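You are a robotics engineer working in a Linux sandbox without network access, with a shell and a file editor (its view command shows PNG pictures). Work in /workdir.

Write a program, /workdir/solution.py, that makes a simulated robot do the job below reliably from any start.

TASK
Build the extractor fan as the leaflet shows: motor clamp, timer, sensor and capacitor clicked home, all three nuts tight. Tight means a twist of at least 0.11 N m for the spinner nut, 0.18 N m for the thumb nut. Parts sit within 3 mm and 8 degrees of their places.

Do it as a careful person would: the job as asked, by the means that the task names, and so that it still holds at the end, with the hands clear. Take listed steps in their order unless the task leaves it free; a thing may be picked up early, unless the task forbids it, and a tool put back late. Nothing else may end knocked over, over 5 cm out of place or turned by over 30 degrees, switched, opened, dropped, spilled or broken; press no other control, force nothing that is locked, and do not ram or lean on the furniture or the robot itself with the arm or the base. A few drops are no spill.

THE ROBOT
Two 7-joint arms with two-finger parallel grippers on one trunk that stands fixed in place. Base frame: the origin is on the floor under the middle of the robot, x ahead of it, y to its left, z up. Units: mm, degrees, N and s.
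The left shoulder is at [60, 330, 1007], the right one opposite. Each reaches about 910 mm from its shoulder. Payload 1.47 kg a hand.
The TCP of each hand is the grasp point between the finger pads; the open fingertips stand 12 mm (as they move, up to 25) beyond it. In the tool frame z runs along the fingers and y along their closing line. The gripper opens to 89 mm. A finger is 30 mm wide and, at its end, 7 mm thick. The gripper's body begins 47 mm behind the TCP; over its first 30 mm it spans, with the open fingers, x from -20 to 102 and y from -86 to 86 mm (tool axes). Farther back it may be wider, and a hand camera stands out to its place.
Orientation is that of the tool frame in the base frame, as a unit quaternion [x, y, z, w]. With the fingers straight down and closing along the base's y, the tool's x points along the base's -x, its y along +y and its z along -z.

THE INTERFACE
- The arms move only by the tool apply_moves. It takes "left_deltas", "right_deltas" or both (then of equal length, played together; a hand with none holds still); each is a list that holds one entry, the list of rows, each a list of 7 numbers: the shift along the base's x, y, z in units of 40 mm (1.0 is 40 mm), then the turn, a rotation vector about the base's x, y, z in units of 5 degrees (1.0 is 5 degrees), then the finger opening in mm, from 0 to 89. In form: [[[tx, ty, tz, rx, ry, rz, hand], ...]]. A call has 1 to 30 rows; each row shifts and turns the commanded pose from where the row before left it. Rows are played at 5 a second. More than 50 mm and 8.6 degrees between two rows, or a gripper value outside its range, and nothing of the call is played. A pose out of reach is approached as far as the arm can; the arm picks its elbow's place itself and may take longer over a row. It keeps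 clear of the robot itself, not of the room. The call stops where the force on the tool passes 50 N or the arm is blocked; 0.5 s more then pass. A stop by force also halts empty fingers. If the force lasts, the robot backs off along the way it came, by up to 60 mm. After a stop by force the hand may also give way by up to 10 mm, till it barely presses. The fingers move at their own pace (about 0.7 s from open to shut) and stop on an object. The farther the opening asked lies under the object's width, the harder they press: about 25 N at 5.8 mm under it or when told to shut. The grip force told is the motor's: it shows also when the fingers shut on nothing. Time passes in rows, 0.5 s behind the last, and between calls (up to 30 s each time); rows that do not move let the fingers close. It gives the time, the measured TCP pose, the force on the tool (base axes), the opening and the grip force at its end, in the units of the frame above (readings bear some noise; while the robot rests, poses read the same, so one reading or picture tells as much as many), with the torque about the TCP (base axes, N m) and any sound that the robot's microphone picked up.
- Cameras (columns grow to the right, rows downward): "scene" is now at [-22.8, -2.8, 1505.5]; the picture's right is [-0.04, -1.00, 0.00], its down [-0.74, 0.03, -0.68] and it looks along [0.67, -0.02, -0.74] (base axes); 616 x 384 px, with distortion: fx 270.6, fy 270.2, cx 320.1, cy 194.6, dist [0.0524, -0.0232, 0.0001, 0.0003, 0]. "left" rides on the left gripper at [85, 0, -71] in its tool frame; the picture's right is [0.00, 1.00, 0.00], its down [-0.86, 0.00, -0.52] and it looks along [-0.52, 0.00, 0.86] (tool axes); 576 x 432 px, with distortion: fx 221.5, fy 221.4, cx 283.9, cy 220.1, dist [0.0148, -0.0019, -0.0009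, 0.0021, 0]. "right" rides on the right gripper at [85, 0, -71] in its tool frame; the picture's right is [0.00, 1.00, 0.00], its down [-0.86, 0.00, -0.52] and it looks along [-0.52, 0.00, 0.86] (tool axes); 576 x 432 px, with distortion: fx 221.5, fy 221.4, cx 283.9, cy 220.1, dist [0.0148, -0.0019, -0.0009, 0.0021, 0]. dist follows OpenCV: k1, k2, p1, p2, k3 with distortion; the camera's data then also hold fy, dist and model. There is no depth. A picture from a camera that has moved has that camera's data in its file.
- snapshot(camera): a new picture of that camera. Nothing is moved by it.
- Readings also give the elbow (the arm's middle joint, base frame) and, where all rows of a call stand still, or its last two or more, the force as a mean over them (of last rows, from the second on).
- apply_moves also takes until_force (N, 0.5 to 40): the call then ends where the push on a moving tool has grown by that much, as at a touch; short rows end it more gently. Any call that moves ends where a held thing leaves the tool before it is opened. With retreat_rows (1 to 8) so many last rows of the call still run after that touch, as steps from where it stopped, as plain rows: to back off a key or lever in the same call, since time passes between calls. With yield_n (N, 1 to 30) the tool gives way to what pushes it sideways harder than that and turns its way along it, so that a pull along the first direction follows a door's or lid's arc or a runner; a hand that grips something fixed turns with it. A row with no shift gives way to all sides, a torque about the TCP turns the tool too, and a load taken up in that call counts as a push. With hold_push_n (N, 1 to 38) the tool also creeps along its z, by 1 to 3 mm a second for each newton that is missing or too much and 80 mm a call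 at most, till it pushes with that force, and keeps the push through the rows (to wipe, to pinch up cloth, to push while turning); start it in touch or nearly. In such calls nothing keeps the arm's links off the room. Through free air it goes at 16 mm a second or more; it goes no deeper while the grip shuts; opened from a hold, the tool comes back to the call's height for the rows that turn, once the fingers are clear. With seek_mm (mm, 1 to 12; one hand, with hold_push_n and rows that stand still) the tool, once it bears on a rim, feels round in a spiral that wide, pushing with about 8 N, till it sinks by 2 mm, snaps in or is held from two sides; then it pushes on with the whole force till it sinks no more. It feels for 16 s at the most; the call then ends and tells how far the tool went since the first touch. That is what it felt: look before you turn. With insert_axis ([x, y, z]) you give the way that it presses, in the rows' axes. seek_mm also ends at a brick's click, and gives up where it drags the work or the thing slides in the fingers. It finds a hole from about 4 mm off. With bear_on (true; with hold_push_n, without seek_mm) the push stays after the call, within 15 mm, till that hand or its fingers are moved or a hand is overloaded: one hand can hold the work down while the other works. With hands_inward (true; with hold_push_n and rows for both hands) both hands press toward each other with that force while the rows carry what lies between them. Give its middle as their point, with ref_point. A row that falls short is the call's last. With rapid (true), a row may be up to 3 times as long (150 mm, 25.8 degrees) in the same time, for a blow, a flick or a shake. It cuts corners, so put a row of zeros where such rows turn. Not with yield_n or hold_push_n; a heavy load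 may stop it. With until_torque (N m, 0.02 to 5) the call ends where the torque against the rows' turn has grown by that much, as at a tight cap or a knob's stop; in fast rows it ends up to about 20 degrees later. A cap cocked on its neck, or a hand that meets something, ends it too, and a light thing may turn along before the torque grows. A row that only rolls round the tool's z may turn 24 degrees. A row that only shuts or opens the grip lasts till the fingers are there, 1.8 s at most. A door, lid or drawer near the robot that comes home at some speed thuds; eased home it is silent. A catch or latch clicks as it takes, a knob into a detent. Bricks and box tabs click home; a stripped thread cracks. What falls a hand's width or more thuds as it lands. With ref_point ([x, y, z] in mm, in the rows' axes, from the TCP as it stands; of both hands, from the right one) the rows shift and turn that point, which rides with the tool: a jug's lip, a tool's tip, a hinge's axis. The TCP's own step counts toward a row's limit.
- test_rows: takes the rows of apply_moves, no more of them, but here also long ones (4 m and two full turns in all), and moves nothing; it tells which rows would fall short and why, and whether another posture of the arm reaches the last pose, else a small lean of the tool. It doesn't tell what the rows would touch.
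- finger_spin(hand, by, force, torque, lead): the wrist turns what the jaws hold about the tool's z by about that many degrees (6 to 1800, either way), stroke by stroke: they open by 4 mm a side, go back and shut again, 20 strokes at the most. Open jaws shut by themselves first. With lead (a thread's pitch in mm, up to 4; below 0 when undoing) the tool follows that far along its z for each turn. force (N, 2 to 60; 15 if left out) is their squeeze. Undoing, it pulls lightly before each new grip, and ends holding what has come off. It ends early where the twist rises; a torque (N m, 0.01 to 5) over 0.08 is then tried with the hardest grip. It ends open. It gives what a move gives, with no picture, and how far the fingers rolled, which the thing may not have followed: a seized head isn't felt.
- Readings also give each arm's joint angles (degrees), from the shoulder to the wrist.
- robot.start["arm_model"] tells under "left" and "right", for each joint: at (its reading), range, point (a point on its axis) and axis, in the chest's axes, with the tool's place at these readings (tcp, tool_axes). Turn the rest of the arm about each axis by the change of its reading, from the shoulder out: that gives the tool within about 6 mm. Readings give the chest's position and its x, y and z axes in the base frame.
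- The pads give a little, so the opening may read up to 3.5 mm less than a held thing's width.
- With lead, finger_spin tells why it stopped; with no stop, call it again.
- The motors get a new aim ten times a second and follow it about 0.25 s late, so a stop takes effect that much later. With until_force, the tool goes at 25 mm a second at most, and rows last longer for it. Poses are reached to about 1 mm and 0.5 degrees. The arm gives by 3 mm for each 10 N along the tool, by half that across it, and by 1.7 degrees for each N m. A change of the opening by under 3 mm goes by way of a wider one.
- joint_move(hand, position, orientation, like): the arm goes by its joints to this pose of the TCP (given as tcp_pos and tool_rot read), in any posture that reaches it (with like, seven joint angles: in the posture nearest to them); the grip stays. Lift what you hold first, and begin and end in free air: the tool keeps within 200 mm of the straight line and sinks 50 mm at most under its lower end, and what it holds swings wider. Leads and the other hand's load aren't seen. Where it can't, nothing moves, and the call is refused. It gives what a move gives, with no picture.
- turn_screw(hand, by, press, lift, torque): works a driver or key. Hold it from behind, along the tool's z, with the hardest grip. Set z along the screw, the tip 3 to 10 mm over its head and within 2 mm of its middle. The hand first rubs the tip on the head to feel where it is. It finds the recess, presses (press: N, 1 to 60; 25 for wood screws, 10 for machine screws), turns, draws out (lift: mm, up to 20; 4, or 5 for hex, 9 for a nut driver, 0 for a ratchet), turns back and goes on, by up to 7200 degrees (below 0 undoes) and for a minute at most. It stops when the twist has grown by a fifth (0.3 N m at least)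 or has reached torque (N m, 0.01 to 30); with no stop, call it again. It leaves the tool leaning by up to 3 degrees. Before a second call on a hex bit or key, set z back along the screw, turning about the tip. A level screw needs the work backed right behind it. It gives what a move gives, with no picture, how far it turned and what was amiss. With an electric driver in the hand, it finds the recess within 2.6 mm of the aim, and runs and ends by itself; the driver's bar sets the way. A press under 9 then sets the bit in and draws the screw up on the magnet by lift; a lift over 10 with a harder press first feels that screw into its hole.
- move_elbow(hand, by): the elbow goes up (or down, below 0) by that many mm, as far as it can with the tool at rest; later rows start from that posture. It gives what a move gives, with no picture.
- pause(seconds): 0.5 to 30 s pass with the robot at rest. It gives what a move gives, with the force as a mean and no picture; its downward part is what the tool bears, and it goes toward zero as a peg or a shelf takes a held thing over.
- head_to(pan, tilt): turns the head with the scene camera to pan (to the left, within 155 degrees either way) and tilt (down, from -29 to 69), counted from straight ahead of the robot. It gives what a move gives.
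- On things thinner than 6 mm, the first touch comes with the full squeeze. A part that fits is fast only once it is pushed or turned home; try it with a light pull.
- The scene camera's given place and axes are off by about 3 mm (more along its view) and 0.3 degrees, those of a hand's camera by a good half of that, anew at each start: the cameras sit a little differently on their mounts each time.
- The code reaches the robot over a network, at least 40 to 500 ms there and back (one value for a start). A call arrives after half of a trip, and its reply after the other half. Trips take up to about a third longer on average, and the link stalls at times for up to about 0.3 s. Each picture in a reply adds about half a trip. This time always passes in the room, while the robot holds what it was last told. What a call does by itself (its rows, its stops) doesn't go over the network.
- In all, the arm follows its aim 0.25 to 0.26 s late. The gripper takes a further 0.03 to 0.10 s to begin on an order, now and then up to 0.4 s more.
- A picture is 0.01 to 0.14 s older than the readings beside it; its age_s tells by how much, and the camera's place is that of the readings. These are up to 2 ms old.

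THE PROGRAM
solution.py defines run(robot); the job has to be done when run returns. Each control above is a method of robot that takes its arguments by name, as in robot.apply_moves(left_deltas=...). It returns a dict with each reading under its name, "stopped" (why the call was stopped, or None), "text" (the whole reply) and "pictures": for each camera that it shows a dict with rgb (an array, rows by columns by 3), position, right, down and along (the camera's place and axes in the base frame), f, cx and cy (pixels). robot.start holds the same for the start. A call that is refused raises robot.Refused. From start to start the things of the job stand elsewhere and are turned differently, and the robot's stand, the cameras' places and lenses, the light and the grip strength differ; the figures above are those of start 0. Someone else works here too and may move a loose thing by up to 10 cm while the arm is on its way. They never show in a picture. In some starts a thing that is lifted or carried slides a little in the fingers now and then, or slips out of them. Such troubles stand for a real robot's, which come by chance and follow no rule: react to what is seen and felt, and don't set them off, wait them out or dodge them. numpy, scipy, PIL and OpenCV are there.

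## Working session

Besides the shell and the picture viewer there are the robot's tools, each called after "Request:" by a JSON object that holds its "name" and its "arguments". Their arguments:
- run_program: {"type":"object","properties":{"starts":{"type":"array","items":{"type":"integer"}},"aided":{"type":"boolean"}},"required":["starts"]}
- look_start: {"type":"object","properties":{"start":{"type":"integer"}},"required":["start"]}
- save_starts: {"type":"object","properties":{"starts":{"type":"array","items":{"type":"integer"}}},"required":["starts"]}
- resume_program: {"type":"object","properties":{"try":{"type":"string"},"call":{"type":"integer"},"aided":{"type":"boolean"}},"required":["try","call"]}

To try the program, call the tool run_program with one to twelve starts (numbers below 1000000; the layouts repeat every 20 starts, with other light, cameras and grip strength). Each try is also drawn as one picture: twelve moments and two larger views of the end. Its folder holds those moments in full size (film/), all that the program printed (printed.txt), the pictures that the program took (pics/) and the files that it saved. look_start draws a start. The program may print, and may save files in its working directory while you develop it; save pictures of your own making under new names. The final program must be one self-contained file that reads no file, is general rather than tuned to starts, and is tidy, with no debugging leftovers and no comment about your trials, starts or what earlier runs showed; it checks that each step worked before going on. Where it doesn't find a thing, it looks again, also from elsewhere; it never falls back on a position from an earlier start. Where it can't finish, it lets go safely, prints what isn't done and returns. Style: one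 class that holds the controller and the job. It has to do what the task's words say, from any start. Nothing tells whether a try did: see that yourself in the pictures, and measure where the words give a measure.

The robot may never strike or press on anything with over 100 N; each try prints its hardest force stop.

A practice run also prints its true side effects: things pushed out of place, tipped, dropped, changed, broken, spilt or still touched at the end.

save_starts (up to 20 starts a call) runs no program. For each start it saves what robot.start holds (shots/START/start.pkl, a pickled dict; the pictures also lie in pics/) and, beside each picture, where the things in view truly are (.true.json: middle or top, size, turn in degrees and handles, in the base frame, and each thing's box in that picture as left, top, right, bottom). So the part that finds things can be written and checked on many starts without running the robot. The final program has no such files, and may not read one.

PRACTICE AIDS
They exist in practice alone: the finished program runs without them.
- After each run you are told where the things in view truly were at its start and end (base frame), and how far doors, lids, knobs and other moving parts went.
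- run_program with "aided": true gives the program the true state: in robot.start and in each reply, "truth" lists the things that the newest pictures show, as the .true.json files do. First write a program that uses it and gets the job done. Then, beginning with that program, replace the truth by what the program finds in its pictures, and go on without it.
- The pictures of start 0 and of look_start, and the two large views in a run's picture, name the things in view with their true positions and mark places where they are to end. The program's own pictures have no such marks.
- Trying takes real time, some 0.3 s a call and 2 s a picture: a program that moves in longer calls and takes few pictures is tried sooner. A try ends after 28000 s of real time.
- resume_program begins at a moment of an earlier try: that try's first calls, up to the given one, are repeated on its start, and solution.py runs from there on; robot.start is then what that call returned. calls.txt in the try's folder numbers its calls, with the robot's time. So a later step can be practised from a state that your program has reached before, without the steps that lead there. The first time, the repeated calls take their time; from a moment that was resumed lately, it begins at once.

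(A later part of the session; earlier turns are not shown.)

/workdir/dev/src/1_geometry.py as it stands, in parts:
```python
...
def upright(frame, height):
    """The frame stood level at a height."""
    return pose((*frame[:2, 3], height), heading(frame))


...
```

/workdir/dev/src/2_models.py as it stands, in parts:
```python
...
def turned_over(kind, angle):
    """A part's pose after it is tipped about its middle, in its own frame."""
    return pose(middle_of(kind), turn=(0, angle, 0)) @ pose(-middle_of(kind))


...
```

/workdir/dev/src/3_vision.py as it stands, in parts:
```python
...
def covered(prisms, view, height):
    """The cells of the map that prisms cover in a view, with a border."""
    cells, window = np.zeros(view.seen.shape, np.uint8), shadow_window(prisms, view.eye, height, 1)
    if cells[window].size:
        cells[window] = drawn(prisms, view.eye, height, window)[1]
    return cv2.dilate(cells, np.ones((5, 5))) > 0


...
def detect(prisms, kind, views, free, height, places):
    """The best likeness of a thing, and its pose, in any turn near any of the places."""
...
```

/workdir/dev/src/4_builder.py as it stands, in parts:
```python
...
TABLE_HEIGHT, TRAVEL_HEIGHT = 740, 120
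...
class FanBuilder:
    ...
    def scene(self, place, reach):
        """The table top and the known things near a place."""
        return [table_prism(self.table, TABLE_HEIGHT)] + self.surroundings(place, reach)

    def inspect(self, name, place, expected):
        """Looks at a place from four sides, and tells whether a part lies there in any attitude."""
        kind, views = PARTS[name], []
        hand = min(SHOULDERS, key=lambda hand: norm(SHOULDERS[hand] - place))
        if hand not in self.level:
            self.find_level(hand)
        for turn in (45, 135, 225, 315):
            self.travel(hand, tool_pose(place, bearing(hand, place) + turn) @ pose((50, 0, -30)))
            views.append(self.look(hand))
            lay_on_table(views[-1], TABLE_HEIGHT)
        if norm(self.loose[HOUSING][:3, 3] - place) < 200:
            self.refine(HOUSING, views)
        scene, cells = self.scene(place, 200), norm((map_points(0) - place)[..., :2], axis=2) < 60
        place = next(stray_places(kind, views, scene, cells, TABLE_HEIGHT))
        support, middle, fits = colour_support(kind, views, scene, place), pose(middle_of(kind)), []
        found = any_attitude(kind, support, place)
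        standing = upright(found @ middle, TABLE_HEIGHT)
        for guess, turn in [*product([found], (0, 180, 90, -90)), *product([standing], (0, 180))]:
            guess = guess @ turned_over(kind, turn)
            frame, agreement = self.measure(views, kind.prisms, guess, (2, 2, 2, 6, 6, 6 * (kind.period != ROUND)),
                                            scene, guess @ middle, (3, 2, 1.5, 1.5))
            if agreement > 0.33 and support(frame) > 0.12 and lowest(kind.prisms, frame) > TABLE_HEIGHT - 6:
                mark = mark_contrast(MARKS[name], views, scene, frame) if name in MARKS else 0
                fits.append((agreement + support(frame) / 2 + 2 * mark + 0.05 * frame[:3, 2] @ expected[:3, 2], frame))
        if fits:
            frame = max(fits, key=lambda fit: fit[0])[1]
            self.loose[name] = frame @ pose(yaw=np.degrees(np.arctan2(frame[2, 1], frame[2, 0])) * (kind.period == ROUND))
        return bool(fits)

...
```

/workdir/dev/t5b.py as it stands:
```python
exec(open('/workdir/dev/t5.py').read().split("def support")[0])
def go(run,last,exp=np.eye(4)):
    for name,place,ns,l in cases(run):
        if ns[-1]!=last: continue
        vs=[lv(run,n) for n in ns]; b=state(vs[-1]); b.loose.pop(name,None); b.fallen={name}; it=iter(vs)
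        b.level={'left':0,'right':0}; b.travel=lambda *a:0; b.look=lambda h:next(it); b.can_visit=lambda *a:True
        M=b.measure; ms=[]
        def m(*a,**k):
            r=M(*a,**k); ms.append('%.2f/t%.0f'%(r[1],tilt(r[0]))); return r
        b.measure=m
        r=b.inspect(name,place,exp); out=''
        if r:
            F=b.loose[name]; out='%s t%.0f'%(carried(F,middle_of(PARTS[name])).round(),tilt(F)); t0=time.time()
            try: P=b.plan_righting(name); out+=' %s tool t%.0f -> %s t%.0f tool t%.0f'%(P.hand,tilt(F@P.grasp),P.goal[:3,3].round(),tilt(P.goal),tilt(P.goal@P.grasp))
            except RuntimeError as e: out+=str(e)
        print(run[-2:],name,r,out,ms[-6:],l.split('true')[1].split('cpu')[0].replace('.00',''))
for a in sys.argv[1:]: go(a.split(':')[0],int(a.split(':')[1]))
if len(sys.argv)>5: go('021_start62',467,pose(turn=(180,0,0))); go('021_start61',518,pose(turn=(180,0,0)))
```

```bash
cd /workdir/dev; python3 - <<'E'
p='src/4_builder.py'; s=open(p).read()
old=s[s.index("        standing = upright(found @ middle, TABLE_HEIGHT)"):s.index("            guess = guess @ turned_over(kind, turn)")]
new='''        free = [view.seen & self.table & ~covered(scene[1:], view, TABLE_HEIGHT) if scene[1:] else view.seen
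                for view in views]
        _, standing = detect(kind.prisms, kind, views, free, TABLE_HEIGHT, [(*place[:2], TABLE_HEIGHT)])
        for guess, turn in [*product([found], (0, 180, 90, -90)), *product([standing], (0, 180))]:
'''
s=s.replace(old,new)
s=s.replace('''        free = [view.seen & self.table & ~covered(scene[1:], view, TABLE_HEIGHT) if scene[1:] else view.seen
                for view in views]
        _, standing = detect(kind.prisms, kind, views, free, TABLE_HEIGHT, [(*place[:2], TABLE_HEIGHT)])
        for guess, turn in [*product([found], (0, 180, 90, -90)), *product([standing], (0, 180))]:
''','''        standing = [upright(found @ middle, TABLE_HEIGHT),
                    detect(kind.prisms, kind, views, [view.seen for view in views], TABLE_HEIGHT,
                           [(*place[:2], TABLE_HEIGHT)])[1]]
        for guess, turn in [*product([found], (0, 180, 90, -90)), *product(standing, (0, 180))]:
''')
open(p,'w').write(s)
E
sed -i 's/ms\[-6:\]/ms[-8:]/' t5b.py; sed -n 1,14p t5.py; for a in 030_start117:313 030_start117:336 030_start117:322 021_start69:285 021_start73:350; do python3 t5b.py $a & done; wait
```

```text
exec(open('/workdir/dev/lv.py').read().split("if __name__")[0])
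import re
def cases(run):
    L=open(glob.glob(f'/workdir/runs/{run}*/log.txt')[0]).read().split('\n'); cur=None
    for l in L:
        m=re.match(r' *>inspect (.*) \[(.*)\] <',l)
        if m: cur=[m[1],np.array(eval(m[2])),[]]
        m=re.match(r' *look v(\d+)',l)
        if m and cur: cur[2].append(int(m[1]))
        if 'INSPECT' in l and cur: yield cur[0],cur[1],cur[2][-4:],l; cur=None
def support(kind,views,scene,frame):
    prisms=placed(kind.prisms,frame); place=carried(frame,middle_of(kind)); steps=np.linspace(-1,1,40)*(kind.radius+25); out=[]
    for view in views:
        points = place + steps[:, None] * view.camera[:3, 0] + steps[:, None, None] * view.camera[:3, 1]
73 duct ring True [675. 110. 776.] t0 left tool t180 -> [670. 100. 740.] t0 tool t180 ['0.79/t0', '0.50/t178', '0.17/t93', '0.20/t91', '0.80/t0', '0.41/t177', '0.80/t0', '0.43/t178']  [[[675 109 775] 73 0]] 
69 impeller True [ 570. -142.  771.] t24 left tool t156 -> [570.  60. 740.] t0 tool t180 ['0.66/t24', '0.36/t160', '0.23/t112', '0.20/t72', '0.30/t4', '0.33/t174', '0.31/t4', '0.29/t173']  [[[571 -142 770] -5 24]] 
17 grille True [ 504. -410.  742.] t0 right tool t180 -> [ 650. -600.  740.] t0 tool t180 ['0.20/t16', '0.17/t164', '0.18/t81', '0.19/t99', '0.15/t2', '0.14/t178', '0.91/t0', '0.82/t180']  [] 
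17 grille True [ 505. -410.  743.] t0 right tool t180 -> [ 650. -600.  740.] t0 tool t180 ['0.23/t23', '0.22/t157', '0.24/t78', '0.24/t102', '0.26/t5', '0.20/t176', '0.88/t0', '0.80/t180']  [] 
17 grille True [ 505. -410.  743.] t0 right tool t180 -> [ 650. -600.  740.] t0 tool t180 ['0.17/t22', '0.16/t158', '0.17/t84', '0.18/t96', '0.18/t2', '0.18/t178', '0.87/t0', '0.76/t180']  [] 
```

```bash
cd /workdir/dev; ls; wc -l src/*; cat src/4_builder.py
```

```text
base.py
cam.py
colstat.py
exp1.py
exp2.py
exp3.py
exp4.py
exp5.py
fing.py
fing2.py
fith.py
fith2.py
fitp.py
hooks.py
hpar.pkl
hpar2.pkl
layouts.py
lg.sh
link.py
lv.py
mask89.npy
mk.sh
mont.py
pp.sh
rect.py
res.py
rl.sh
run1.py
run2.py
run3.py
run4.py
run5.py
run6.py
scenes0.png
scenes1.png
solution_022.py
src
src_bak1
src_bak2
src_bak3
st.sh
t.png
t1.py
t10.py
t11.py
t2.png
t2.py
t3.py
t4.py
t5.py
t5b.py
t6.py
t7.py
t8.py
t9.py
tdet.py
tempty.py
tplan.py
trough.py
vis.py
  173 src/1_geometry.py
  190 src/2_models.py
  351 src/3_vision.py
  898 src/4_builder.py
 1612 total
# ---------------------------------------------------------------- the controller and the job

TABLE_HEIGHT, TRAVEL_HEIGHT = 740, 120
PARKED = {"left": tool_pose((400, 680, 1020), 225), "right": tool_pose((400, -680, 1020), 135)}
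EASY_POSTURE = [-46, 12, 0, 108, 0, 60, 0]
LOOKOUTS = [(("left", 595, 260), ("right", 595, -330)), (("left", 500, 80), ("right", 520, -520)),
            (("left", 600, 450), ("right", 620, -130))]
SEAT_LEANS, TABLE_LEANS = (0, 8, 16), (0, 8, 16, 24, 32, 40, 48)
PITCH, SWIVEL = 1.0, 160
FEELING = [(0, 0), (0, 0), (1.2, 0), (-1.2, 0), (0, 1.2), (0, -1.2), (2.4, 0), (-2.4, 0)]

# One move of a thing: by which hand, held how (the tool in the thing's frame), and to which pose.
Plan = namedtuple("Plan", "name hand pinch grasp goal")


class FanBuilder:
    """Drives the robot and builds the fan. A step that goes wrong raises RuntimeError."""

    def __init__(self, robot):
        self.robot, self.readings = robot, robot.start
        self.opening = dict.fromkeys(SHOULDERS, 89)
        self.bias = {hand: (np.zeros(3), np.eye(3)) for hand in SHOULDERS}
        self.mount = {}          # each hand's camera in its tool frame
        self.level = {}          # what is to be added to the heights that this camera tells
        self.away = set(SHOULDERS)  # the hands that are not parked
        self.cramped = set()     # the arms that fell short of a pose
        self.table = None        # the cells of the map that lie on the table
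        self.loose = {}          # the poses of what stands on the table
        self.fitted = {}         # the poses in the housing of what sits in it
        self.fallen = set()      # the parts that may lie anywhere, in any attitude, or hemmed in
        self.held = None         # the plan of what is in a hand
        self.in_hand = None      # its pose in the tool frame
        self.snaps = self.pops = 0  # how often a catch was heard to take, and to let go
        self.tight = set()
        self.done = []

    # ------------------------------------------------------------ moving

    def command(self, control, **arguments):
        self.readings = getattr(self.robot, control)(**arguments)
        heard = str(self.readings.get("heard"))
        self.snaps, self.pops = self.snaps + heard.count("snap"), self.pops + heard.count("pop")

    def reading(self, hand):
        frame = pose(self.readings[hand + "_tcp_pos"])
        frame[:3, :3] = Rotation.from_quat(self.readings[hand + "_tool_rot"]).as_matrix()
        return frame

    def tool(self, hand):
        """The tool's pose in the frame in which its camera measures."""
        frame, (shift, turn) = self.reading(hand), self.bias[hand]
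        frame[:3, 3] += shift
        frame[:3, :3] = turn @ frame[:3, :3]
        return frame

    def rows(self, hand, poses):
        poses = [self.tool(hand), *poses]
        return [[*map(float, (b[:3, 3] - a[:3, 3]) / 40), *map(float, turn_between(a, b) / 5), self.opening[hand]]
                for a, b in zip(poses, poses[1:])]

    def play(self, hand, poses, **options):
        """Leads the tool through the poses, and tells whether a touch stopped it."""
        rows = self.rows(hand, poses)
        for first in range(0, len(rows), 30):
            self.command("apply_moves", **{hand + "_deltas": [rows[first:first + 30]]}, **options)
            if self.held and self.readings[self.held.hand + "_opening"] < self.held.pinch.width * 0.85 - 2:
                name, self.held, self.in_hand = self.held.name, None, None
                self.fallen |= {name} & set(PARTS)
                raise RuntimeError(f"the {name} slipped out of the fingers")
            if any("out of reach" in key for key in self.readings):
                self.cramped.add(hand)
                raise RuntimeError(f"the {hand} arm fell short")
            if self.readings["stopped"]:
                if "until_force" not in options:
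                    raise RuntimeError(f"the {hand} arm was stopped: {self.readings['stopped']}")
                return True
        return False

    def line(self, hand, start, goal, step):
        """Poses from start to goal, turning the way round that the last joint allows."""
        yaws = [bearing(hand, end[:3, 3]) + roll(hand, end) for end in (start, goal)]
        joint = self.readings[hand + "_joint angles"][6] * (1 if hand == "left" else -1)
        if norm(turn_between(start, self.tool(hand))) < 5:
            yaws[0] += 360 * round((180 + joint - roll(hand, start)) / 360)
        if norm(turn_between(start, goal)) < 5:
            yaws[1] = yaws[0] + wrapped(yaws[1] - yaws[0])
        leans = [pose(yaw=-heading(end)) @ end for end in (start, goal)]
        shift, lean = goal[:3, 3] - start[:3, 3], turn_between(*leans)
        count = int(max(norm(shift) / step, (abs(yaws[1] - yaws[0]) + norm(lean)) / 8)) + 1
        leans[0][:3, 3] = 0
        return [pose(start[:3, 3] + share * shift, yaws[0] + share * (yaws[1] - yaws[0]))
                @ pose(turn=share * lean) @ leans[0] for share in np.arange(1, count + 1) / count]

    def holds(self, hand):
        return self.held is not None and self.held.hand == hand

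    def bulk(self, hand):
        """Points on a hand and its load, in the tool frame."""
        load = placed(KINDS[self.held.name].prisms, self.in_hand) if self.holds(hand) else []
        return np.vstack([hand_surface(self.opening[hand])] + [contour(prism, np.zeros(3), 15)[:, :3] for prism in load])

    def route(self, hand, start, goal, step=40):
        """A line, drawn towards the shoulder wherever it is out of reach or near the leaflet.

        A steep lean is taken, and given up, on the spot.
        """
        points, poses = self.bulk(hand), [start]
        leaflet = self.prisms(LEAFLET) if LEAFLET in self.loose else []
        stops = [start, *(tool_pose(end[:3, 3], heading(end)) for end in (start, goal)
                          if tilt(end) < STEEP and abs(wrapped(heading(goal) - heading(start))) > 40), goal]
        for tool in [tool for leg in zip(stops, stops[1:]) for tool in self.line(hand, *leg, step)]:
            back = pose(yaw=bearing(hand, tool[:3, 3]))[:3, 0] * -4
            for _ in range(100):
                if stretch(hand, tool) < FULL_STRETCH and all(
                        distances(prism, carried(tool, points)).min() > 8 for prism in leaflet):
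                    break
                tool = pose(back) @ tool
            jump = tool[:3, 3] - poses[-1][:3, 3]
            count = int(norm(jump) / (1.15 * step)) + 1
            poses += [pose(-jump * left / count) @ tool for left in reversed(range(count))]
        return poses[1:]

    def move(self, hand, goal, step=40, **options):
        poses = self.route(hand, self.tool(hand), goal, step)
        return self.play(hand, poses + poses[-1:], **options)

    def above(self, hand, tool):
        """The pose straight over this one in which the hand and its load pass over everything."""
        bottom = carried(tool, np.vstack([hand_surface(0), self.bulk(hand)]))[:, 2].min()
        extra = sum(0.8 * PARTS[name].radius for name in self.fallen if not self.held)
        return raised(tool, max(0, TABLE_HEIGHT + TRAVEL_HEIGHT + extra - bottom))

    def can_visit(self, hand, stops):
        """Whether the arm, as it stands, can come down on each of the poses in turn, and rise again."""
        poses = [self.above(hand, self.tool(hand))]
        for stop in stops:
            top = self.above(hand, stop)
            poses += self.route(hand, poses[-1], top)[::-5][::-1] + [stop, top]
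        reply = self.robot.test_rows(**{hand + "_deltas": [self.rows(hand, poses)[:30]]})
        return not any("fall short" in key for key in reply)

    def rise(self, hand):
        tool = self.tool(hand)
        top = self.above(hand, tool)
        if top[2, 3] > tool[2, 3] + 5:
            self.move(hand, top, 25)

    def travel(self, hand, goal):
        """Takes a hand to the place over a goal, once the other hand is out of the way."""
        for other in self.away - {hand}:
            self.park(other)
        if hand in self.cramped or abs(self.readings[hand + "_joint angles"][2]) > 100:
            self.park(hand)
        self.away.add(hand)
        self.rise(hand)
        if not self.holds(hand):
            self.opening[hand] = 89
        self.move(hand, self.above(hand, goal))

    def park(self, hand):
        """Takes a hand aside, and its arm back into an easy posture."""
        place = PARKED[hand]
        try:
            self.rise(hand)
            self.move(hand, place)
        except RuntimeError as mishap:
            if "fell short" not in str(mishap) or self.tool(hand)[2, 3] < TABLE_HEIGHT + TRAVEL_HEIGHT + 20:
                raise
        if abs(np.subtract(self.readings[hand + "_joint angles"], EASY_POSTURE)).max() > 40:
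            self.command("joint_move", hand=hand, position=place[:3, 3].tolist(), like=EASY_POSTURE,
                         orientation=Rotation.from_matrix(place[:3, :3]).as_quat().tolist())
        self.cramped.discard(hand)
        self.away.discard(hand)

    def withdraw(self):
        for hand in sorted(self.away):
            self.park(hand)

    def settle(self, hand, goal, point):
        """Comes down in steps that work off the arm's slack, till `point` in the tool is over the goal."""
        for step, height in enumerate((4, 2.5, 1, 0)):
            tool = self.tool(hand)
            shift = (raised(goal, height) - tool @ point)[:3, 3]
            if step and norm(shift[:2]) < 0.6:
                return
            aim = pose(shift) @ tool if step else raised(goal, height) @ inv(point)
            self.play(hand, self.line(hand, tool, aim, 15) + [aim])

    def lower(self, hand, depth, force, step=3):
        """Goes straight down, and tells whether a touch stopped the hand."""
        tool = self.tool(hand)
        return self.play(hand, self.line(hand, tool, raised(tool, -depth), step), until_force=force)

    def grip(self, hand, opening):
        self.opening[hand] = min(89, round(opening))
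        self.play(hand, [self.tool(hand)] * 2)
        return self.readings[hand + "_opening"]

    # ------------------------------------------------------------ seeing

    def prisms(self, name):
        """The prisms of a thing on the table; the housing comes with what sits in it."""
        return placed(self.model(name), self.loose[name])

    def model(self, name):
        inner = self.fitted.items() if name == HOUSING else ()
        return KINDS[name].prisms + [prism for part, seat in inner for prism in placed(PARTS[part].prisms, seat)]

    def load(self):
        if self.held is None:
            return []
        return placed(KINDS[self.held.name].prisms, self.tool(self.held.hand) @ self.in_hand)

    def surroundings(self, position, reach, without=None):
        """The prisms of the things on the table near a position."""
        return [prism for name, frame in self.loose.items()
                if name != without and norm(frame[:2, 3] - position[:2]) < reach + KINDS[name].radius
                for prism in self.prisms(name)]

    def look(self, hand):
        """A view from a hand's camera; the first one also finds that camera's true place."""
        picture = self.robot.snapshot(camera=hand)["pictures"][hand]
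        tool, reading = raised(camera_pose(picture), self.level.get(hand, 0)) @ inv(CAMERA_MOUNT), self.reading(hand)
        self.bias[hand] = tool[:3, 3] - reading[:3, 3], tool[:3, :3] @ reading[:3, :3].T
        opening = self.readings[hand + "_opening"]
        if hand not in self.mount:
            def edges(_, motion):
                lines = pad_edges(opening).reshape(-1, 3, 3) @ tool[:3, :3].T
                lines[:, 0] = carried(motion, lines[:, 0] + tool[:3, 3])
                return lines.reshape(-1, 9), np.full((len(lines), 3), 50.0)

            motion, agreement = align([make_view(picture, tool @ CAMERA_MOUNT, [])], edges, tool,
                                      (3, 3, 3, 0, 0, 0), (8, 6, 3, 2, 1.5, 1.5))
            if agreement > 0.6:
                self.mount[hand] = inv(motion @ tool) @ tool @ CAMERA_MOUNT
        return make_view(picture, tool @ self.mount.get(hand, CAMERA_MOUNT), [(tool, finger_blocks(opening))])

    def measure(self, views, prisms, guess, spread, others, frame=None, radii=(8, 5, 3, 2, 1.5)):
        """The pose near the guess at which prisms fit the views' edges, and the share that fits."""
        motion, agreement = align(views, lambda view, moved: visible_edges(view, placed(prisms, moved @ guess), others),
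                                  guess if frame is None else frame, spread, radii)
        return motion @ guess, agreement

    def refine(self, name, views, shift=4, lift=0):
        """Measures a thing on the table anew, and tells whether it is about where it was."""
        kind, guess = KINDS[name], self.loose[name]
        others = self.surroundings(guess[:3, 3], kind.radius + 60, name) + self.load()
        others += self.prisms(name)[len(kind.prisms):]
        spread = (shift, shift, lift, 0, 0, 0 if kind.period == ROUND else 60 * shift / kind.radius)
        found, agreement = self.measure(views, kind.prisms, guess, spread, others, upright(guess, guess[2, 3]))
        if agreement > 0.4:
            self.loose[name] = found
        return agreement > 0.4

    def review(self, views, focus=None):
        """Checks that the things in sight are where they were, and seeks those that are not."""
        for view in views:
            lay_on_table(view, TABLE_HEIGHT)
        if self.table is None:
            self.table = table_outline(views)
        free = [view.seen & self.table for view in views]

        def strike_out(prisms):
            for view, usable in zip(views, free):
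                usable &= ~covered(prisms, view, TABLE_HEIGHT)

        if self.load():
            strike_out(self.load())
        names = [name for name in sorted(KINDS, key=lambda name: -KINDS[name].radius)
                 if name not in {*self.fitted, *self.fallen, self.held and self.held.name}]
        for name in [name for name in names if name in self.loose]:
            if max(share_seen(self.prisms(name), *pair, TABLE_HEIGHT) for pair in zip(views, free)) > 0.6:
                score, found = best_match(self.model(name), [self.loose[name]], views, free, TABLE_HEIGHT, 4)
                if name == focus != HOUSING and score > 0.4:
< truncated lines 341-675 >
...        self.fallen.add(name)
        if name not in self.fallen:
            self.loose[name] = upright(self.loose[name], TABLE_HEIGHT)
        self.rise(hand)

    def relay(self, plan):
        self.take(plan)
        self.set_down(plan.goal)

    def retrieve(self, name):
        """Gets a fallen part to stand upright on the table, unless it turns out to sit in its seat."""
        kind = PARTS[name]
        for _ in range(6):
            self.seek(name)
            frame, seat = self.loose[name], self.seat(name)
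            seat = raised(seat, np.clip((frame - seat)[2, 3], 0, kind.thread))
            turn = wrapped(heading(frame) - heading(seat), kind.period) * (kind.period != ROUND)
            if tilt(frame) < 6 and abs(turn) < 7 and norm((frame - seat)[:3, 3]) < 2.5:
                self.fitted[name] = inv(self.loose[HOUSING]) @ upright(self.loose.pop(name), seat[2, 3])
            elif (tilt(frame) < 10 and frame[2, 3] < TABLE_HEIGHT + 3
                  and self.plan_relay(name, upright(frame, TABLE_HEIGHT), onward=False)):
                self.loose[name] = upright(frame, TABLE_HEIGHT)
            else:
                self.withdraw()
                self.relay(self.plan_righting(name))
                continue
            self.fallen.remove(name)
            return
        raise RuntimeError(f"the {name} could not be stood up")

    def bring_housing_near(self):
        """Slides the housing by a post till its seats are within reach."""
        goal, sweep = self.plan_slide()
        for name in self.in_the_way(sweep):
            plan = self.plan_relay(name, self.loose[name], sweep, False)
            if plan is None:
                raise RuntimeError(f"the {name} cannot be moved out of the housing's way")
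            self.relay(plan)
        plan = self.plan(HOUSING, self.loose[HOUSING], goal, 360, TABLE_LEANS)
        if plan is None:
            raise RuntimeError("the housing cannot be taken hold of")
        self.take(plan)
        tool = self.tool(plan.hand)
        shift = (goal - tool @ self.in_hand)[:2, 3]
        self.play(plan.hand, self.line(plan.hand, tool, pose((*shift, 0)) @ tool, 4), until_force=15)
        self.loose[HOUSING] = upright(self.let_go(plan.hand), TABLE_HEIGHT)
        self.hover(plan.hand, inv(self.loose[HOUSING]) @ self.tool(plan.hand), np.eye(4))

    def insert(self, plan):
        """Lowers the load into its seat, feeling round if it lands on the rim, and lets it go."""
        name, hand, kind = plan.name, plan.hand, PARTS[plan.name]
        seat = pose(kind.seat, kind.period * round(heading(inv(self.loose[HOUSING]) @ plan.goal) / kind.period))

        def goal(height):
            return raised(self.loose[HOUSING] @ seat, height)

        def height():
            return (self.tool(hand) @ self.in_hand - goal(0))[2, 3]

        def home():
            return self.snaps > snaps if kind.clicks else height() < (kind.thread + 3 if kind.thread else 2)

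        self.check_hold(self.hover(hand, seat, self.in_hand))
        if np.isinf(self.strain(hand, goal(6) @ inv(self.in_hand), plan.pinch.width + 6, self.obstacles(goal(0)))):
            raise RuntimeError(f"the {name} has to be put in another way")
        self.move(hand, self.above(hand, goal(0) @ inv(self.in_hand)))
        self.move(hand, goal(kind.entry + 10) @ inv(self.in_hand), 5, until_force=4)
        snaps = self.snaps
        for x, y in FEELING:
            view = self.look(hand)
            self.refine(HOUSING, [view], 2)
            self.check_hold(view)
            offset = pose(pose(yaw=heading(self.tool(hand)))[:3, :3] @ (x, y, 0))
            self.settle(hand, offset @ goal(max(kind.entry + 2.5, height() - 8)), self.in_hand)
            self.lower(hand, height() + 3, 3.5, 2)
            if kind.thread and height() < 1.5:
                flip = turned_over(kind, 180)
                self.held, self.in_hand = plan._replace(grasp=flip @ plan.grasp, goal=plan.goal @ flip), self.in_hand @ flip
                self.fallen.add(name)
                raise RuntimeError(f"the {name} slides over its thread, so it is the wrong way up")
            for force in (8, 14, 22):
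                if not home() and height() < kind.entry - 1.5:
                    self.lower(hand, height() - kind.thread + 1 + 0.4 * force, force, 1.5)
            if home():
                self.let_go(hand)
                self.fitted[name] = raised(seat, kind.thread)
                return
            self.move(hand, raised(self.tool(hand), max(5, kind.entry + 9 - height())), 5)
        raise RuntimeError(f"the {name} does not go into its seat")

    def swivel(self, hand, place, twist):
        """Turns the last joint to a clockwise angle, with the fingers straight down at a place.

        The other joints keep still, so the tool wanders far less than in a roll by rows.
        """
        joints, sense = self.readings[hand + "_joint angles"], 1 if hand == "right" else -1
        goal, (shift, turn) = tool_pose(place, heading(self.tool(hand)) + sense * joints[6] - twist), self.bias[hand]
        self.command("joint_move", hand=hand, position=(place - shift).tolist(), like=[*joints[:6], sense * twist],
                     orientation=Rotation.from_matrix(turn.T @ goal[:3, :3]).as_quat().tolist())
        if self.readings["stopped"]:
            raise RuntimeError(f"the {hand} arm was stopped: {self.readings['stopped']}")

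    def straddle(self, name, hand, twist):
        """Measures a nut from two sides, sets the open fingers evenly round it, and tells their place."""
        kind, views, guess = PARTS[name], [], self.loose[HOUSING] @ self.fitted[name]
        grasp = grasp_pose(kind.pinches[0], 0, 0)[:3, 3]
        for angle in (twist + 90, twist):
            self.swivel(hand, guess[:3, 3] + grasp, angle)
            views.append(self.look(hand))
        del self.fitted[name]
        nut, agreement = self.measure(views, kind.prisms, guess, (1, 1, 1, 0, 0, 0), self.prisms(HOUSING))
        if agreement < 0.35:
            self.loose[name] = guess
            self.fallen.add(name)
            raise RuntimeError(f"the {name} is not seen between the fingers")
        self.fitted[name], place = inv(self.loose[HOUSING]) @ nut, nut[:3, 3] + grasp
        for swing in (15, 0) * 4:
            x, y, _ = carried(inv(self.tool(hand)), place)
            log('OFF', x, y)
            if abs(x) < 0.6 and abs(y) < 0.4:
                break
            self.swivel(hand, place, twist + swing)
        return place

    def screw(self, name):
        """Turns a nut down its thread and tight. A push from the side would lever the motor clamp out."""
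        kind, seat, width = PARTS[name], self.seat(name), PARTS[name].pinches[0].width
        hand = min(SHOULDERS, key=lambda hand: stretch(hand, seat @ grasp_pose(kind.pinches[0], 0, 0)))
        grasp = grasp_pose(kind.pinches[0], bearing(hand, seat[:3, 3]) + 180 - heading(seat), 0)

        def height():
            return self.fitted[name][2, 3] - kind.seat[2]

        def goal(extra):
            return raised(self.seat(name), height() + extra) @ grasp

        if hand not in self.level:
            self.find_level(hand)
        self.hover(hand, pose(kind.seat), inv(grasp))
        self.opening[hand] = round(width + 14)
        self.move(hand, goal(22), 15)
        self.refine(HOUSING, [self.look(hand)], 2)
        if self.move(hand, goal(0), 5, until_force=5):
            raise RuntimeError(f"the fingers met something over the {name}")
        for _ in range(int((height() + 0.3) * 360 / (2 * SWIVEL * PITCH)) + 1):
            place = self.straddle(name, hand, -SWIVEL)
            log('NUT', height(), place)
            self.grip(hand, width - 2.5)
            self.swivel(hand, place - (0, 0, PITCH * SWIVEL / 180), SWIVEL)
            self.fitted[name] = raised(self.fitted[name], -min(max(height(), 0), PITCH * SWIVEL / 180))
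            self.grip(hand, width + 12)
        self.straddle(name, hand, 0)
        self.command("finger_spin", hand=hand, by=720, force=15, torque=kind.torque, lead=PITCH)
        tight = "torque asked for" in str(self.readings["stopped"])
        self.grip(hand, width + 12)
        self.straddle(name, hand, 0)
        log('NUT', height(), tight)
        if tight and height() > kind.thread / 3:
            self.command("finger_spin", hand=hand, by=-300, force=40, lead=-PITCH)
            raise RuntimeError(f"the {name} jammed on its thread")
        if not tight:
            raise RuntimeError(f"the {name} did not come tight")

    def press(self, spots, opening):
        """Pushes a fingertip down on a part, at the handiest of the spots on it that can be reached."""
        housing = self.loose[HOUSING]
        obstacles = boxed(self.surroundings(housing[:3, 3], 300, HOUSING) + placed(KINDS[HOUSING].prisms, housing))
        fingers = [tool_pose((0, side * (opening + 7) / 2 * (opening > 0), fingertip(opening)), yaw)
                   for side in (1, -1) for yaw in (0, 180)]
        ways = [min((self.strain(hand, housing @ spot @ finger, opening, obstacles), hand, number)
                    for hand in SHOULDERS for number, finger in enumerate(fingers)) + (spot,) for spot in spots]
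        for _, hand, number, spot in [way for way in ways if np.isfinite(way[0])]:
            def goal(height):
                return raised(self.loose[HOUSING] @ spot @ fingers[number], height)

            if hand not in self.level:
                self.find_level(hand)
            self.hover(hand, spot @ fingers[number], np.eye(4))
            self.opening[hand], snaps = opening, self.snaps
            self.move(hand, goal(48), 15)
            self.refine(HOUSING, [self.look(hand)], 2)
            self.move(hand, goal(22), 5, until_force=4)
            self.settle(hand, goal(14), np.eye(4))
            self.lower(hand, self.tool(hand)[2, 3] - goal(-5)[2, 3], 4, 2)
            reached = self.tool(hand)[2, 3] < goal(3)[2, 3]
            for force in (10, 20):
                if reached and self.snaps == snaps:
                    self.lower(hand, 2 + 0.4 * force, force, 1.5)
            self.move(hand, raised(self.tool(hand), 25), 5)
            self.rise(hand)
            if reached or self.snaps > snaps:
                return

    def relatch(self):
        """Pushes the clicked parts home again for as long as a catch is known to have let go."""
        names, pushes = [name for name in self.fitted if PARTS[name].clicks], []
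        for name in names:
            top = max(prism.high for prism in PARTS[name].prisms)
            if name != "motor clamp":
                pushes.append(([self.fitted[name] @ pose((0, 0, top), yaw) for yaw in (0, 90)], 0))
            elif "duct ring" not in self.fitted:
                turn = wrapped(heading(self.fitted.get("impeller", np.eye(4))), 60)
                pushes += [([pose(PARTS[name].seat, turn + gap) @ pose((radius, 0, top)) for radius in (41.5, 40, 43)], 50)
                           for gap in (150, 330, 150)]
        for spots, opening in pushes:
            if self.snaps - self.pops < len(names):
                self.press(spots, opening)
        if self.snaps - self.pops < len(names):
            raise RuntimeError("a catch has let go and was not heard to take again")

    def confirm(self, name, hand):
        """Looks from above whether a part sits in its seat; a click has told that already."""
        view, kind = self.hover(hand, inv(self.loose[HOUSING]) @ self.tool(hand), np.eye(4)), PARTS[name]
        guess = self.loose[HOUSING] @ self.fitted.pop(name)
        found, agreement = self.measure([view], kind.prisms, guess, (1, 1, 0.5, 0, 0, 3 * (kind.period != ROUND)),
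                                        self.surroundings(guess[:3, 3], 100))
        if not kind.clicks and (agreement < 0.35 or norm((found - guess)[:3, 3]) > 3):
            self.loose[name] = guess
            self.fallen.add(name)
            raise RuntimeError(f"the {name} is not seen in its seat")
        self.fitted[name] = inv(self.loose[HOUSING]) @ guess @ pose(yaw=heading(inv(guess) @ found))

    # ------------------------------------------------------------ the job

    def fit(self, name):
        """Does one step of the leaflet."""
        self.survey([LEAFLET, HOUSING])
        for part in sorted(self.fallen):
            self.retrieve(part)
        self.survey([name] * (name not in self.fitted))
        if not self.in_reach(self.loose[HOUSING]):
            self.bring_housing_near()
        if name not in self.fitted:
            plan = self.plan_to_seat(name, self.loose[name])
            if plan is None:
                plan = self.plan_relay(name, self.loose[name])
                if plan is None:
                    self.fallen.add(name)
                    raise RuntimeError(f"no way was found to take the {name} to its seat")
                self.relay(plan)
                plan = self.plan_to_seat(name, self.loose[name])
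                if plan is None:
                    raise RuntimeError(f"the {name} has to be moved once more")
            self.take(plan)
            self.insert(plan)
            self.confirm(name, plan.hand)
        if PARTS[name].torque and name not in self.tight:
            self.screw(name)
            self.tight.add(name)
        self.relatch()

    def recover(self, attempt):
        """Frees the hands after a mishap: a load is left on an empty place, each time another."""
        if self.held and self.held.name == HOUSING:
            self.loose[HOUSING] = upright(self.let_go(self.held.hand), TABLE_HEIGHT)
        for hand in sorted(self.away):
            (self.park if hand in self.cramped else self.rise)(hand)
        if self.held:
            name, hand, pinch, grasp, goal = self.held
            self.survey([HOUSING])
            places = list(islice(self.resting_places(name, hand, grasp, pinch.width + 10, goal), attempt + 1))
            if not places:
                raise RuntimeError(f"there is no place to leave the {name}")
            self.set_down(places[-1])

    def persist(self, step, name=None):
        """Tries a step again and again, and tells whether it was done."""
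        for attempt in range(8):
            try:
                self.recover(attempt)
                step()
                return True
            except (RuntimeError, LookupError, ValueError, self.robot.Refused) as mishap:
                print(mishap)
                if attempt in (2, 5) and name and name not in self.fitted and not self.held:
                    self.fallen.add(name)
        return False

    def build(self):
        for name in PARTS:
            if not self.persist(lambda: self.fit(name), name):
                break
            self.done.append(name)
        self.persist(self.withdraw)
        left = [name for name in PARTS if name not in self.done]
        print("Not done: " + ", ".join(left) if left else "The fan is built.")


def run(robot):
    FanBuilder(robot).build()
```

```bash
cd /workdir/dev; sed -n 262,450p src/4_builder.py
```

```text
        def strike_out(prisms):
            for view, usable in zip(views, free):
                usable &= ~covered(prisms, view, TABLE_HEIGHT)

        if self.load():
            strike_out(self.load())
        names = [name for name in sorted(KINDS, key=lambda name: -KINDS[name].radius)
                 if name not in {*self.fitted, *self.fallen, self.held and self.held.name}]
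        for name in [name for name in names if name in self.loose]:
            if max(share_seen(self.prisms(name), *pair, TABLE_HEIGHT) for pair in zip(views, free)) > 0.6:
                score, found = best_match(self.model(name), [self.loose[name]], views, free, TABLE_HEIGHT, 4)
                if name == focus != HOUSING and score > 0.4:
                    score, found = detect(self.model(name), KINDS[name], views, free, TABLE_HEIGHT, [found[:3, 3]])
                if name == focus and score > 0.55:
                    self.loose[name] = found
                if score <= 0.55 and not self.refine(name, views[-2:]):
                    del self.loose[name]
                    continue
            strike_out(self.prisms(name))
        for name in [name for name in names if name not in self.loose]:
            kind = KINDS[name]
            places = likely_places(kind, views, free, TABLE_HEIGHT, 2 if kind.radius > 100 else 3 if kind.radius > 40 else 7)
            score, found = detect(self.model(name), kind, views, free, TABLE_HEIGHT, places)
            if score > 0.6:
                self.loose[name] = found
                self.refine(name, views[-2:])
                strike_out(self.prisms(name))

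    def overviews(self):
        """Yields views of the whole table, each time from other places."""
        self.withdraw()
        self.command("head_to", pan=0, tilt=47)
        picture = self.robot.snapshot(camera="scene")["pictures"]["scene"]
        scene = make_view(picture, camera_pose(picture),
                          [(self.tool(hand), finger_blocks(89) + BODY_BLOCKS) for hand in SHOULDERS])
        for lookouts in LOOKOUTS:
            views = [scene]
            for hand, x, y in lookouts:
                self.travel(hand, tool_pose((x, y, TABLE_HEIGHT + 330), 180, 25))
                views.append(self.look(hand))
            self.review(views)
            yield views

    def survey(self, wanted):
        """Looks over the table till the wanted things are found."""
        if not (set(wanted) <= set(self.loose) or any(set(wanted) <= set(self.loose) for _ in self.overviews())):
            raise RuntimeError("not found: " + ", ".join(name for name in wanted if name not in self.loose))

    def scene(self, place, reach):
        """The table top and the known things near a place."""
        return [table_prism(self.table, TABLE_HEIGHT)] + self.surroundings(place, reach)

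    def inspect(self, name, place, expected):
        """Looks at a place from four sides, and tells whether a part lies there in any attitude."""
        kind, views = PARTS[name], []
        hand = min(SHOULDERS, key=lambda hand: norm(SHOULDERS[hand] - place))
        if hand not in self.level:
            self.find_level(hand)
        for turn in (45, 135, 225, 315):
            self.travel(hand, tool_pose(place, bearing(hand, place) + turn) @ pose((50, 0, -30)))
            views.append(self.look(hand))
            lay_on_table(views[-1], TABLE_HEIGHT)
        if norm(self.loose[HOUSING][:3, 3] - place) < 200:
            self.refine(HOUSING, views)
        scene, cells = self.scene(place, 200), norm((map_points(0) - place)[..., :2], axis=2) < 60
        place = next(stray_places(kind, views, scene, cells, TABLE_HEIGHT))
        support, middle, fits = colour_support(kind, views, scene, place), pose(middle_of(kind)), []
        found = any_attitude(kind, support, place)
        standing = [upright(found @ middle, TABLE_HEIGHT),
                    detect(kind.prisms, kind, views, [view.seen for view in views], TABLE_HEIGHT,
                           [(*place[:2], TABLE_HEIGHT)])[1]]
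        for guess, turn in [*product([found], (0, 180, 90, -90)), *product(standing, (0, 180))]:
            guess = guess @ turned_over(kind, turn)
            frame, agreement = self.measure(views, kind.prisms, guess, (2, 2, 2, 6, 6, 6 * (kind.period != ROUND)),
                                            scene, guess @ middle, (3, 2, 1.5, 1.5))
            if agreement > 0.33 and support(frame) > 0.12 and lowest(kind.prisms, frame) > TABLE_HEIGHT - 6:
                mark = mark_contrast(MARKS[name], views, scene, frame) if name in MARKS else 0
                fits.append((agreement + support(frame) / 2 + 2 * mark + 0.05 * frame[:3, 2] @ expected[:3, 2], frame))
        if fits:
            frame = max(fits, key=lambda fit: fit[0])[1]
            self.loose[name] = frame @ pose(yaw=np.degrees(np.arctan2(frame[2, 1], frame[2, 0])) * (kind.period == ROUND))
        return bool(fits)

    def seek(self, name):
        """Finds a fallen part: where it was last laid, or else wherever its colour shows."""
        kind, expected = PARTS[name], self.loose.pop(name, None)
        if expected is not None and self.inspect(name, carried(expected, middle_of(kind)), expected):
            return
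        for views in self.overviews():
            near = np.min([norm((map_points(0) - shoulder)[..., :2], axis=2) for shoulder in SHOULDERS.values()], 0) < 900
            places = stray_places(kind, views, self.scene(np.zeros(3), np.inf), self.table & near, TABLE_HEIGHT)
            if any(self.inspect(name, place, np.eye(4)) for place in islice(places, 2)):
                return
        raise RuntimeError(f"the fallen {name} was not found")

    # ------------------------------------------------------------ planning

    def strain(self, hand, tool, opening, obstacles):
        """How awkward a pose of the tool is; endless if it is out of reach or meets something."""
        reach, turn = stretch(hand, raised(tool, 35)), abs(roll(hand, tool) - 180)
        points, gap = carried(tool, hand_surface(min(89, round(opening)))), 12
        if (not 230 < reach < FULL_STRETCH - 3 or turn > (145 if tilt(tool) > STEEP else 45)
                or points[:, 2].min() < TABLE_HEIGHT):
            return np.inf
        for prism, low, high in obstacles:
            near = points[((points > low) & (points < high)).all(1)]
            if len(near):
                gap = min(gap, distances(prism, near).min() - (10 if high[2] > TABLE_HEIGHT + 200 else 0))
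        return np.inf if gap < 2 else max(0, reach - 600) / 40 + turn / 360 + (12 - gap) ** 2 / 100

    def obstacles(self, place, name=None):
        """The prisms near a place, with boxes round them; of a thing to be held there, only the housing counts."""
        return boxed(self.surroundings(place[:3, 3], 300, name) + placed(self.model(name) if name == HOUSING else [], place))

    def plan(self, name, start, goal, period, leans):
        """The easiest way to take a thing from start to goal, or to the goal turned by periods."""
        here, there = self.obstacles(start, name), self.obstacles(goal, name)
        least, best = np.inf, None
        for lean, hand, pinch in product(leans, SHOULDERS, KINDS[name].pinches):
            if lean / 16 >= least:
                break
            grasps = {way: grasp_pose(pinch, way, lean) for way in pinch.directions}
            taking = {way: self.strain(hand, start @ grasp, pinch.width + 18, here) for way, grasp in grasps.items()}
            if min(taking.values()) >= least:
                continue
            giving = {way: self.strain(hand, goal @ grasp, pinch.width + 10, there) for way, grasp in grasps.items()}
            for first, last in product(grasps, grasps):
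                cost = lean / 16 + taking[first] + giving[last]
                if (last - first) % period == 0 and cost < least:
                    least, best = cost, Plan(name, hand, pinch, grasps[first], goal @ pose(yaw=last - first))
        return best

    def seat(self, name):
        return self.loose[HOUSING] @ pose(PARTS[name].seat)

    def plan_to_seat(self, name, start):
        return self.plan(name, start, self.seat(name), PARTS[name].period, SEAT_LEANS)

    def free_spots(self, name, start, keep_clear=()):
        """Empty places on the table for a part, the handiest for both its next moves first."""
        radius = PARTS[name].radius
        margin = cv2.distanceTransform(np.pad(self.table, 1).astype(np.uint8), cv2.DIST_L2, 3)[1:-1, 1:-1] * CELL
        margin = margin[::8, ::8] - radius
        spots, margin = map_points(TABLE_HEIGHT)[::8, ::8][margin > 35], margin[margin > 35]
        things = [prism for other in self.loose if other != name for prism in self.prisms(other)]
        gap = np.min([distances(prism, spots + (0, 0, 3)) for prism in things + list(keep_clear)], 0) - radius
        cost = np.maximum(0, 60 - gap) / 20 + np.maximum(0, 130 - margin) / 60 + norm(spots - start[:3, 3], axis=1) / 400
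        for end in (start, self.seat(name)):
            shoulder = min(SHOULDERS.values(), key=lambda shoulder: norm(shoulder - end[:3, 3]))
            cost += np.maximum(0, norm((spots - shoulder)[:, :2], axis=1) - 650) / 40
        cost[gap < 12] = np.inf
        while np.isfinite(cost.min()):
            spot = spots[cost.argmin()]
            cost[norm(spots - spot, axis=1) < 45] = np.inf
            yield pose(spot)

    def plan_relay(self, name, start, keep_clear=(), onward=True):
        """A move to an empty place, from which the part can go on to its seat."""
        for spot in islice(self.free_spots(name, start, keep_clear), 12):
            plan = self.plan(name, start, spot, ROUND, TABLE_LEANS)
            if plan and (not onward or self.plan_to_seat(name, plan.goal)):
                return plan
        return None

    def resting_places(self, name, hand, grasp, opening, attitude, stops=()):
        """Yields poses on empty places in which a hand, after some stops, can leave a part in an attitude."""
        kind = PARTS[name]
        rest = pose(-carried(attitude, middle_of(kind))) @ attitude
        rest = raised(rest, -lowest(kind.prisms, rest))
        start = self.loose.get(name, self.tool(hand))
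        for spot in islice(self.free_spots(name, upright(start, TABLE_HEIGHT)), 40):
            obstacles, outward = self.obstacles(spot, name), spot @ pose(yaw=bearing(hand, spot[:3, 3]))
            goals = [outward @ pose(yaw=turn - heading(rest @ grasp)) @ rest for turn in range(60, 301, 20)]
            strain, goal = min(((self.strain(hand, goal @ grasp, opening, obstacles), goal) for goal in goals),
                               key=lambda pair: pair[0])
            if strain < 1.2 and self.can_visit(hand, [*stops, goal @ grasp]):
                yield goal

    def righting_ways(self, name, start, rise=0, aside=0):
        """Plans to stand a fallen part up or lay it over, by a grasp that may be higher or off its middle."""
        kind, ways = PARTS[name], []
        obstacles, floor = self.obstacles(start, name), max(TABLE_HEIGHT, lowest(kind.prisms, start)) + rise
        for pinch, tip, lean in product(kind.pinches, (0, 90, -90), range(-30, 71, 10)):
            for direction in pinch.directions:
                attitude = pose(turn=(0, -tip, 0)) @ pose(yaw=-direction)
                grasp, slack = grasp_pose(pinch, direction, tip + lean), 0
                if (tilt(start @ grasp) < 108 or abs((start @ grasp)[2, 1]) > 0.6
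                        or kind.radius > FLAT and (tip or not 0 <= lean <= 40)):
```

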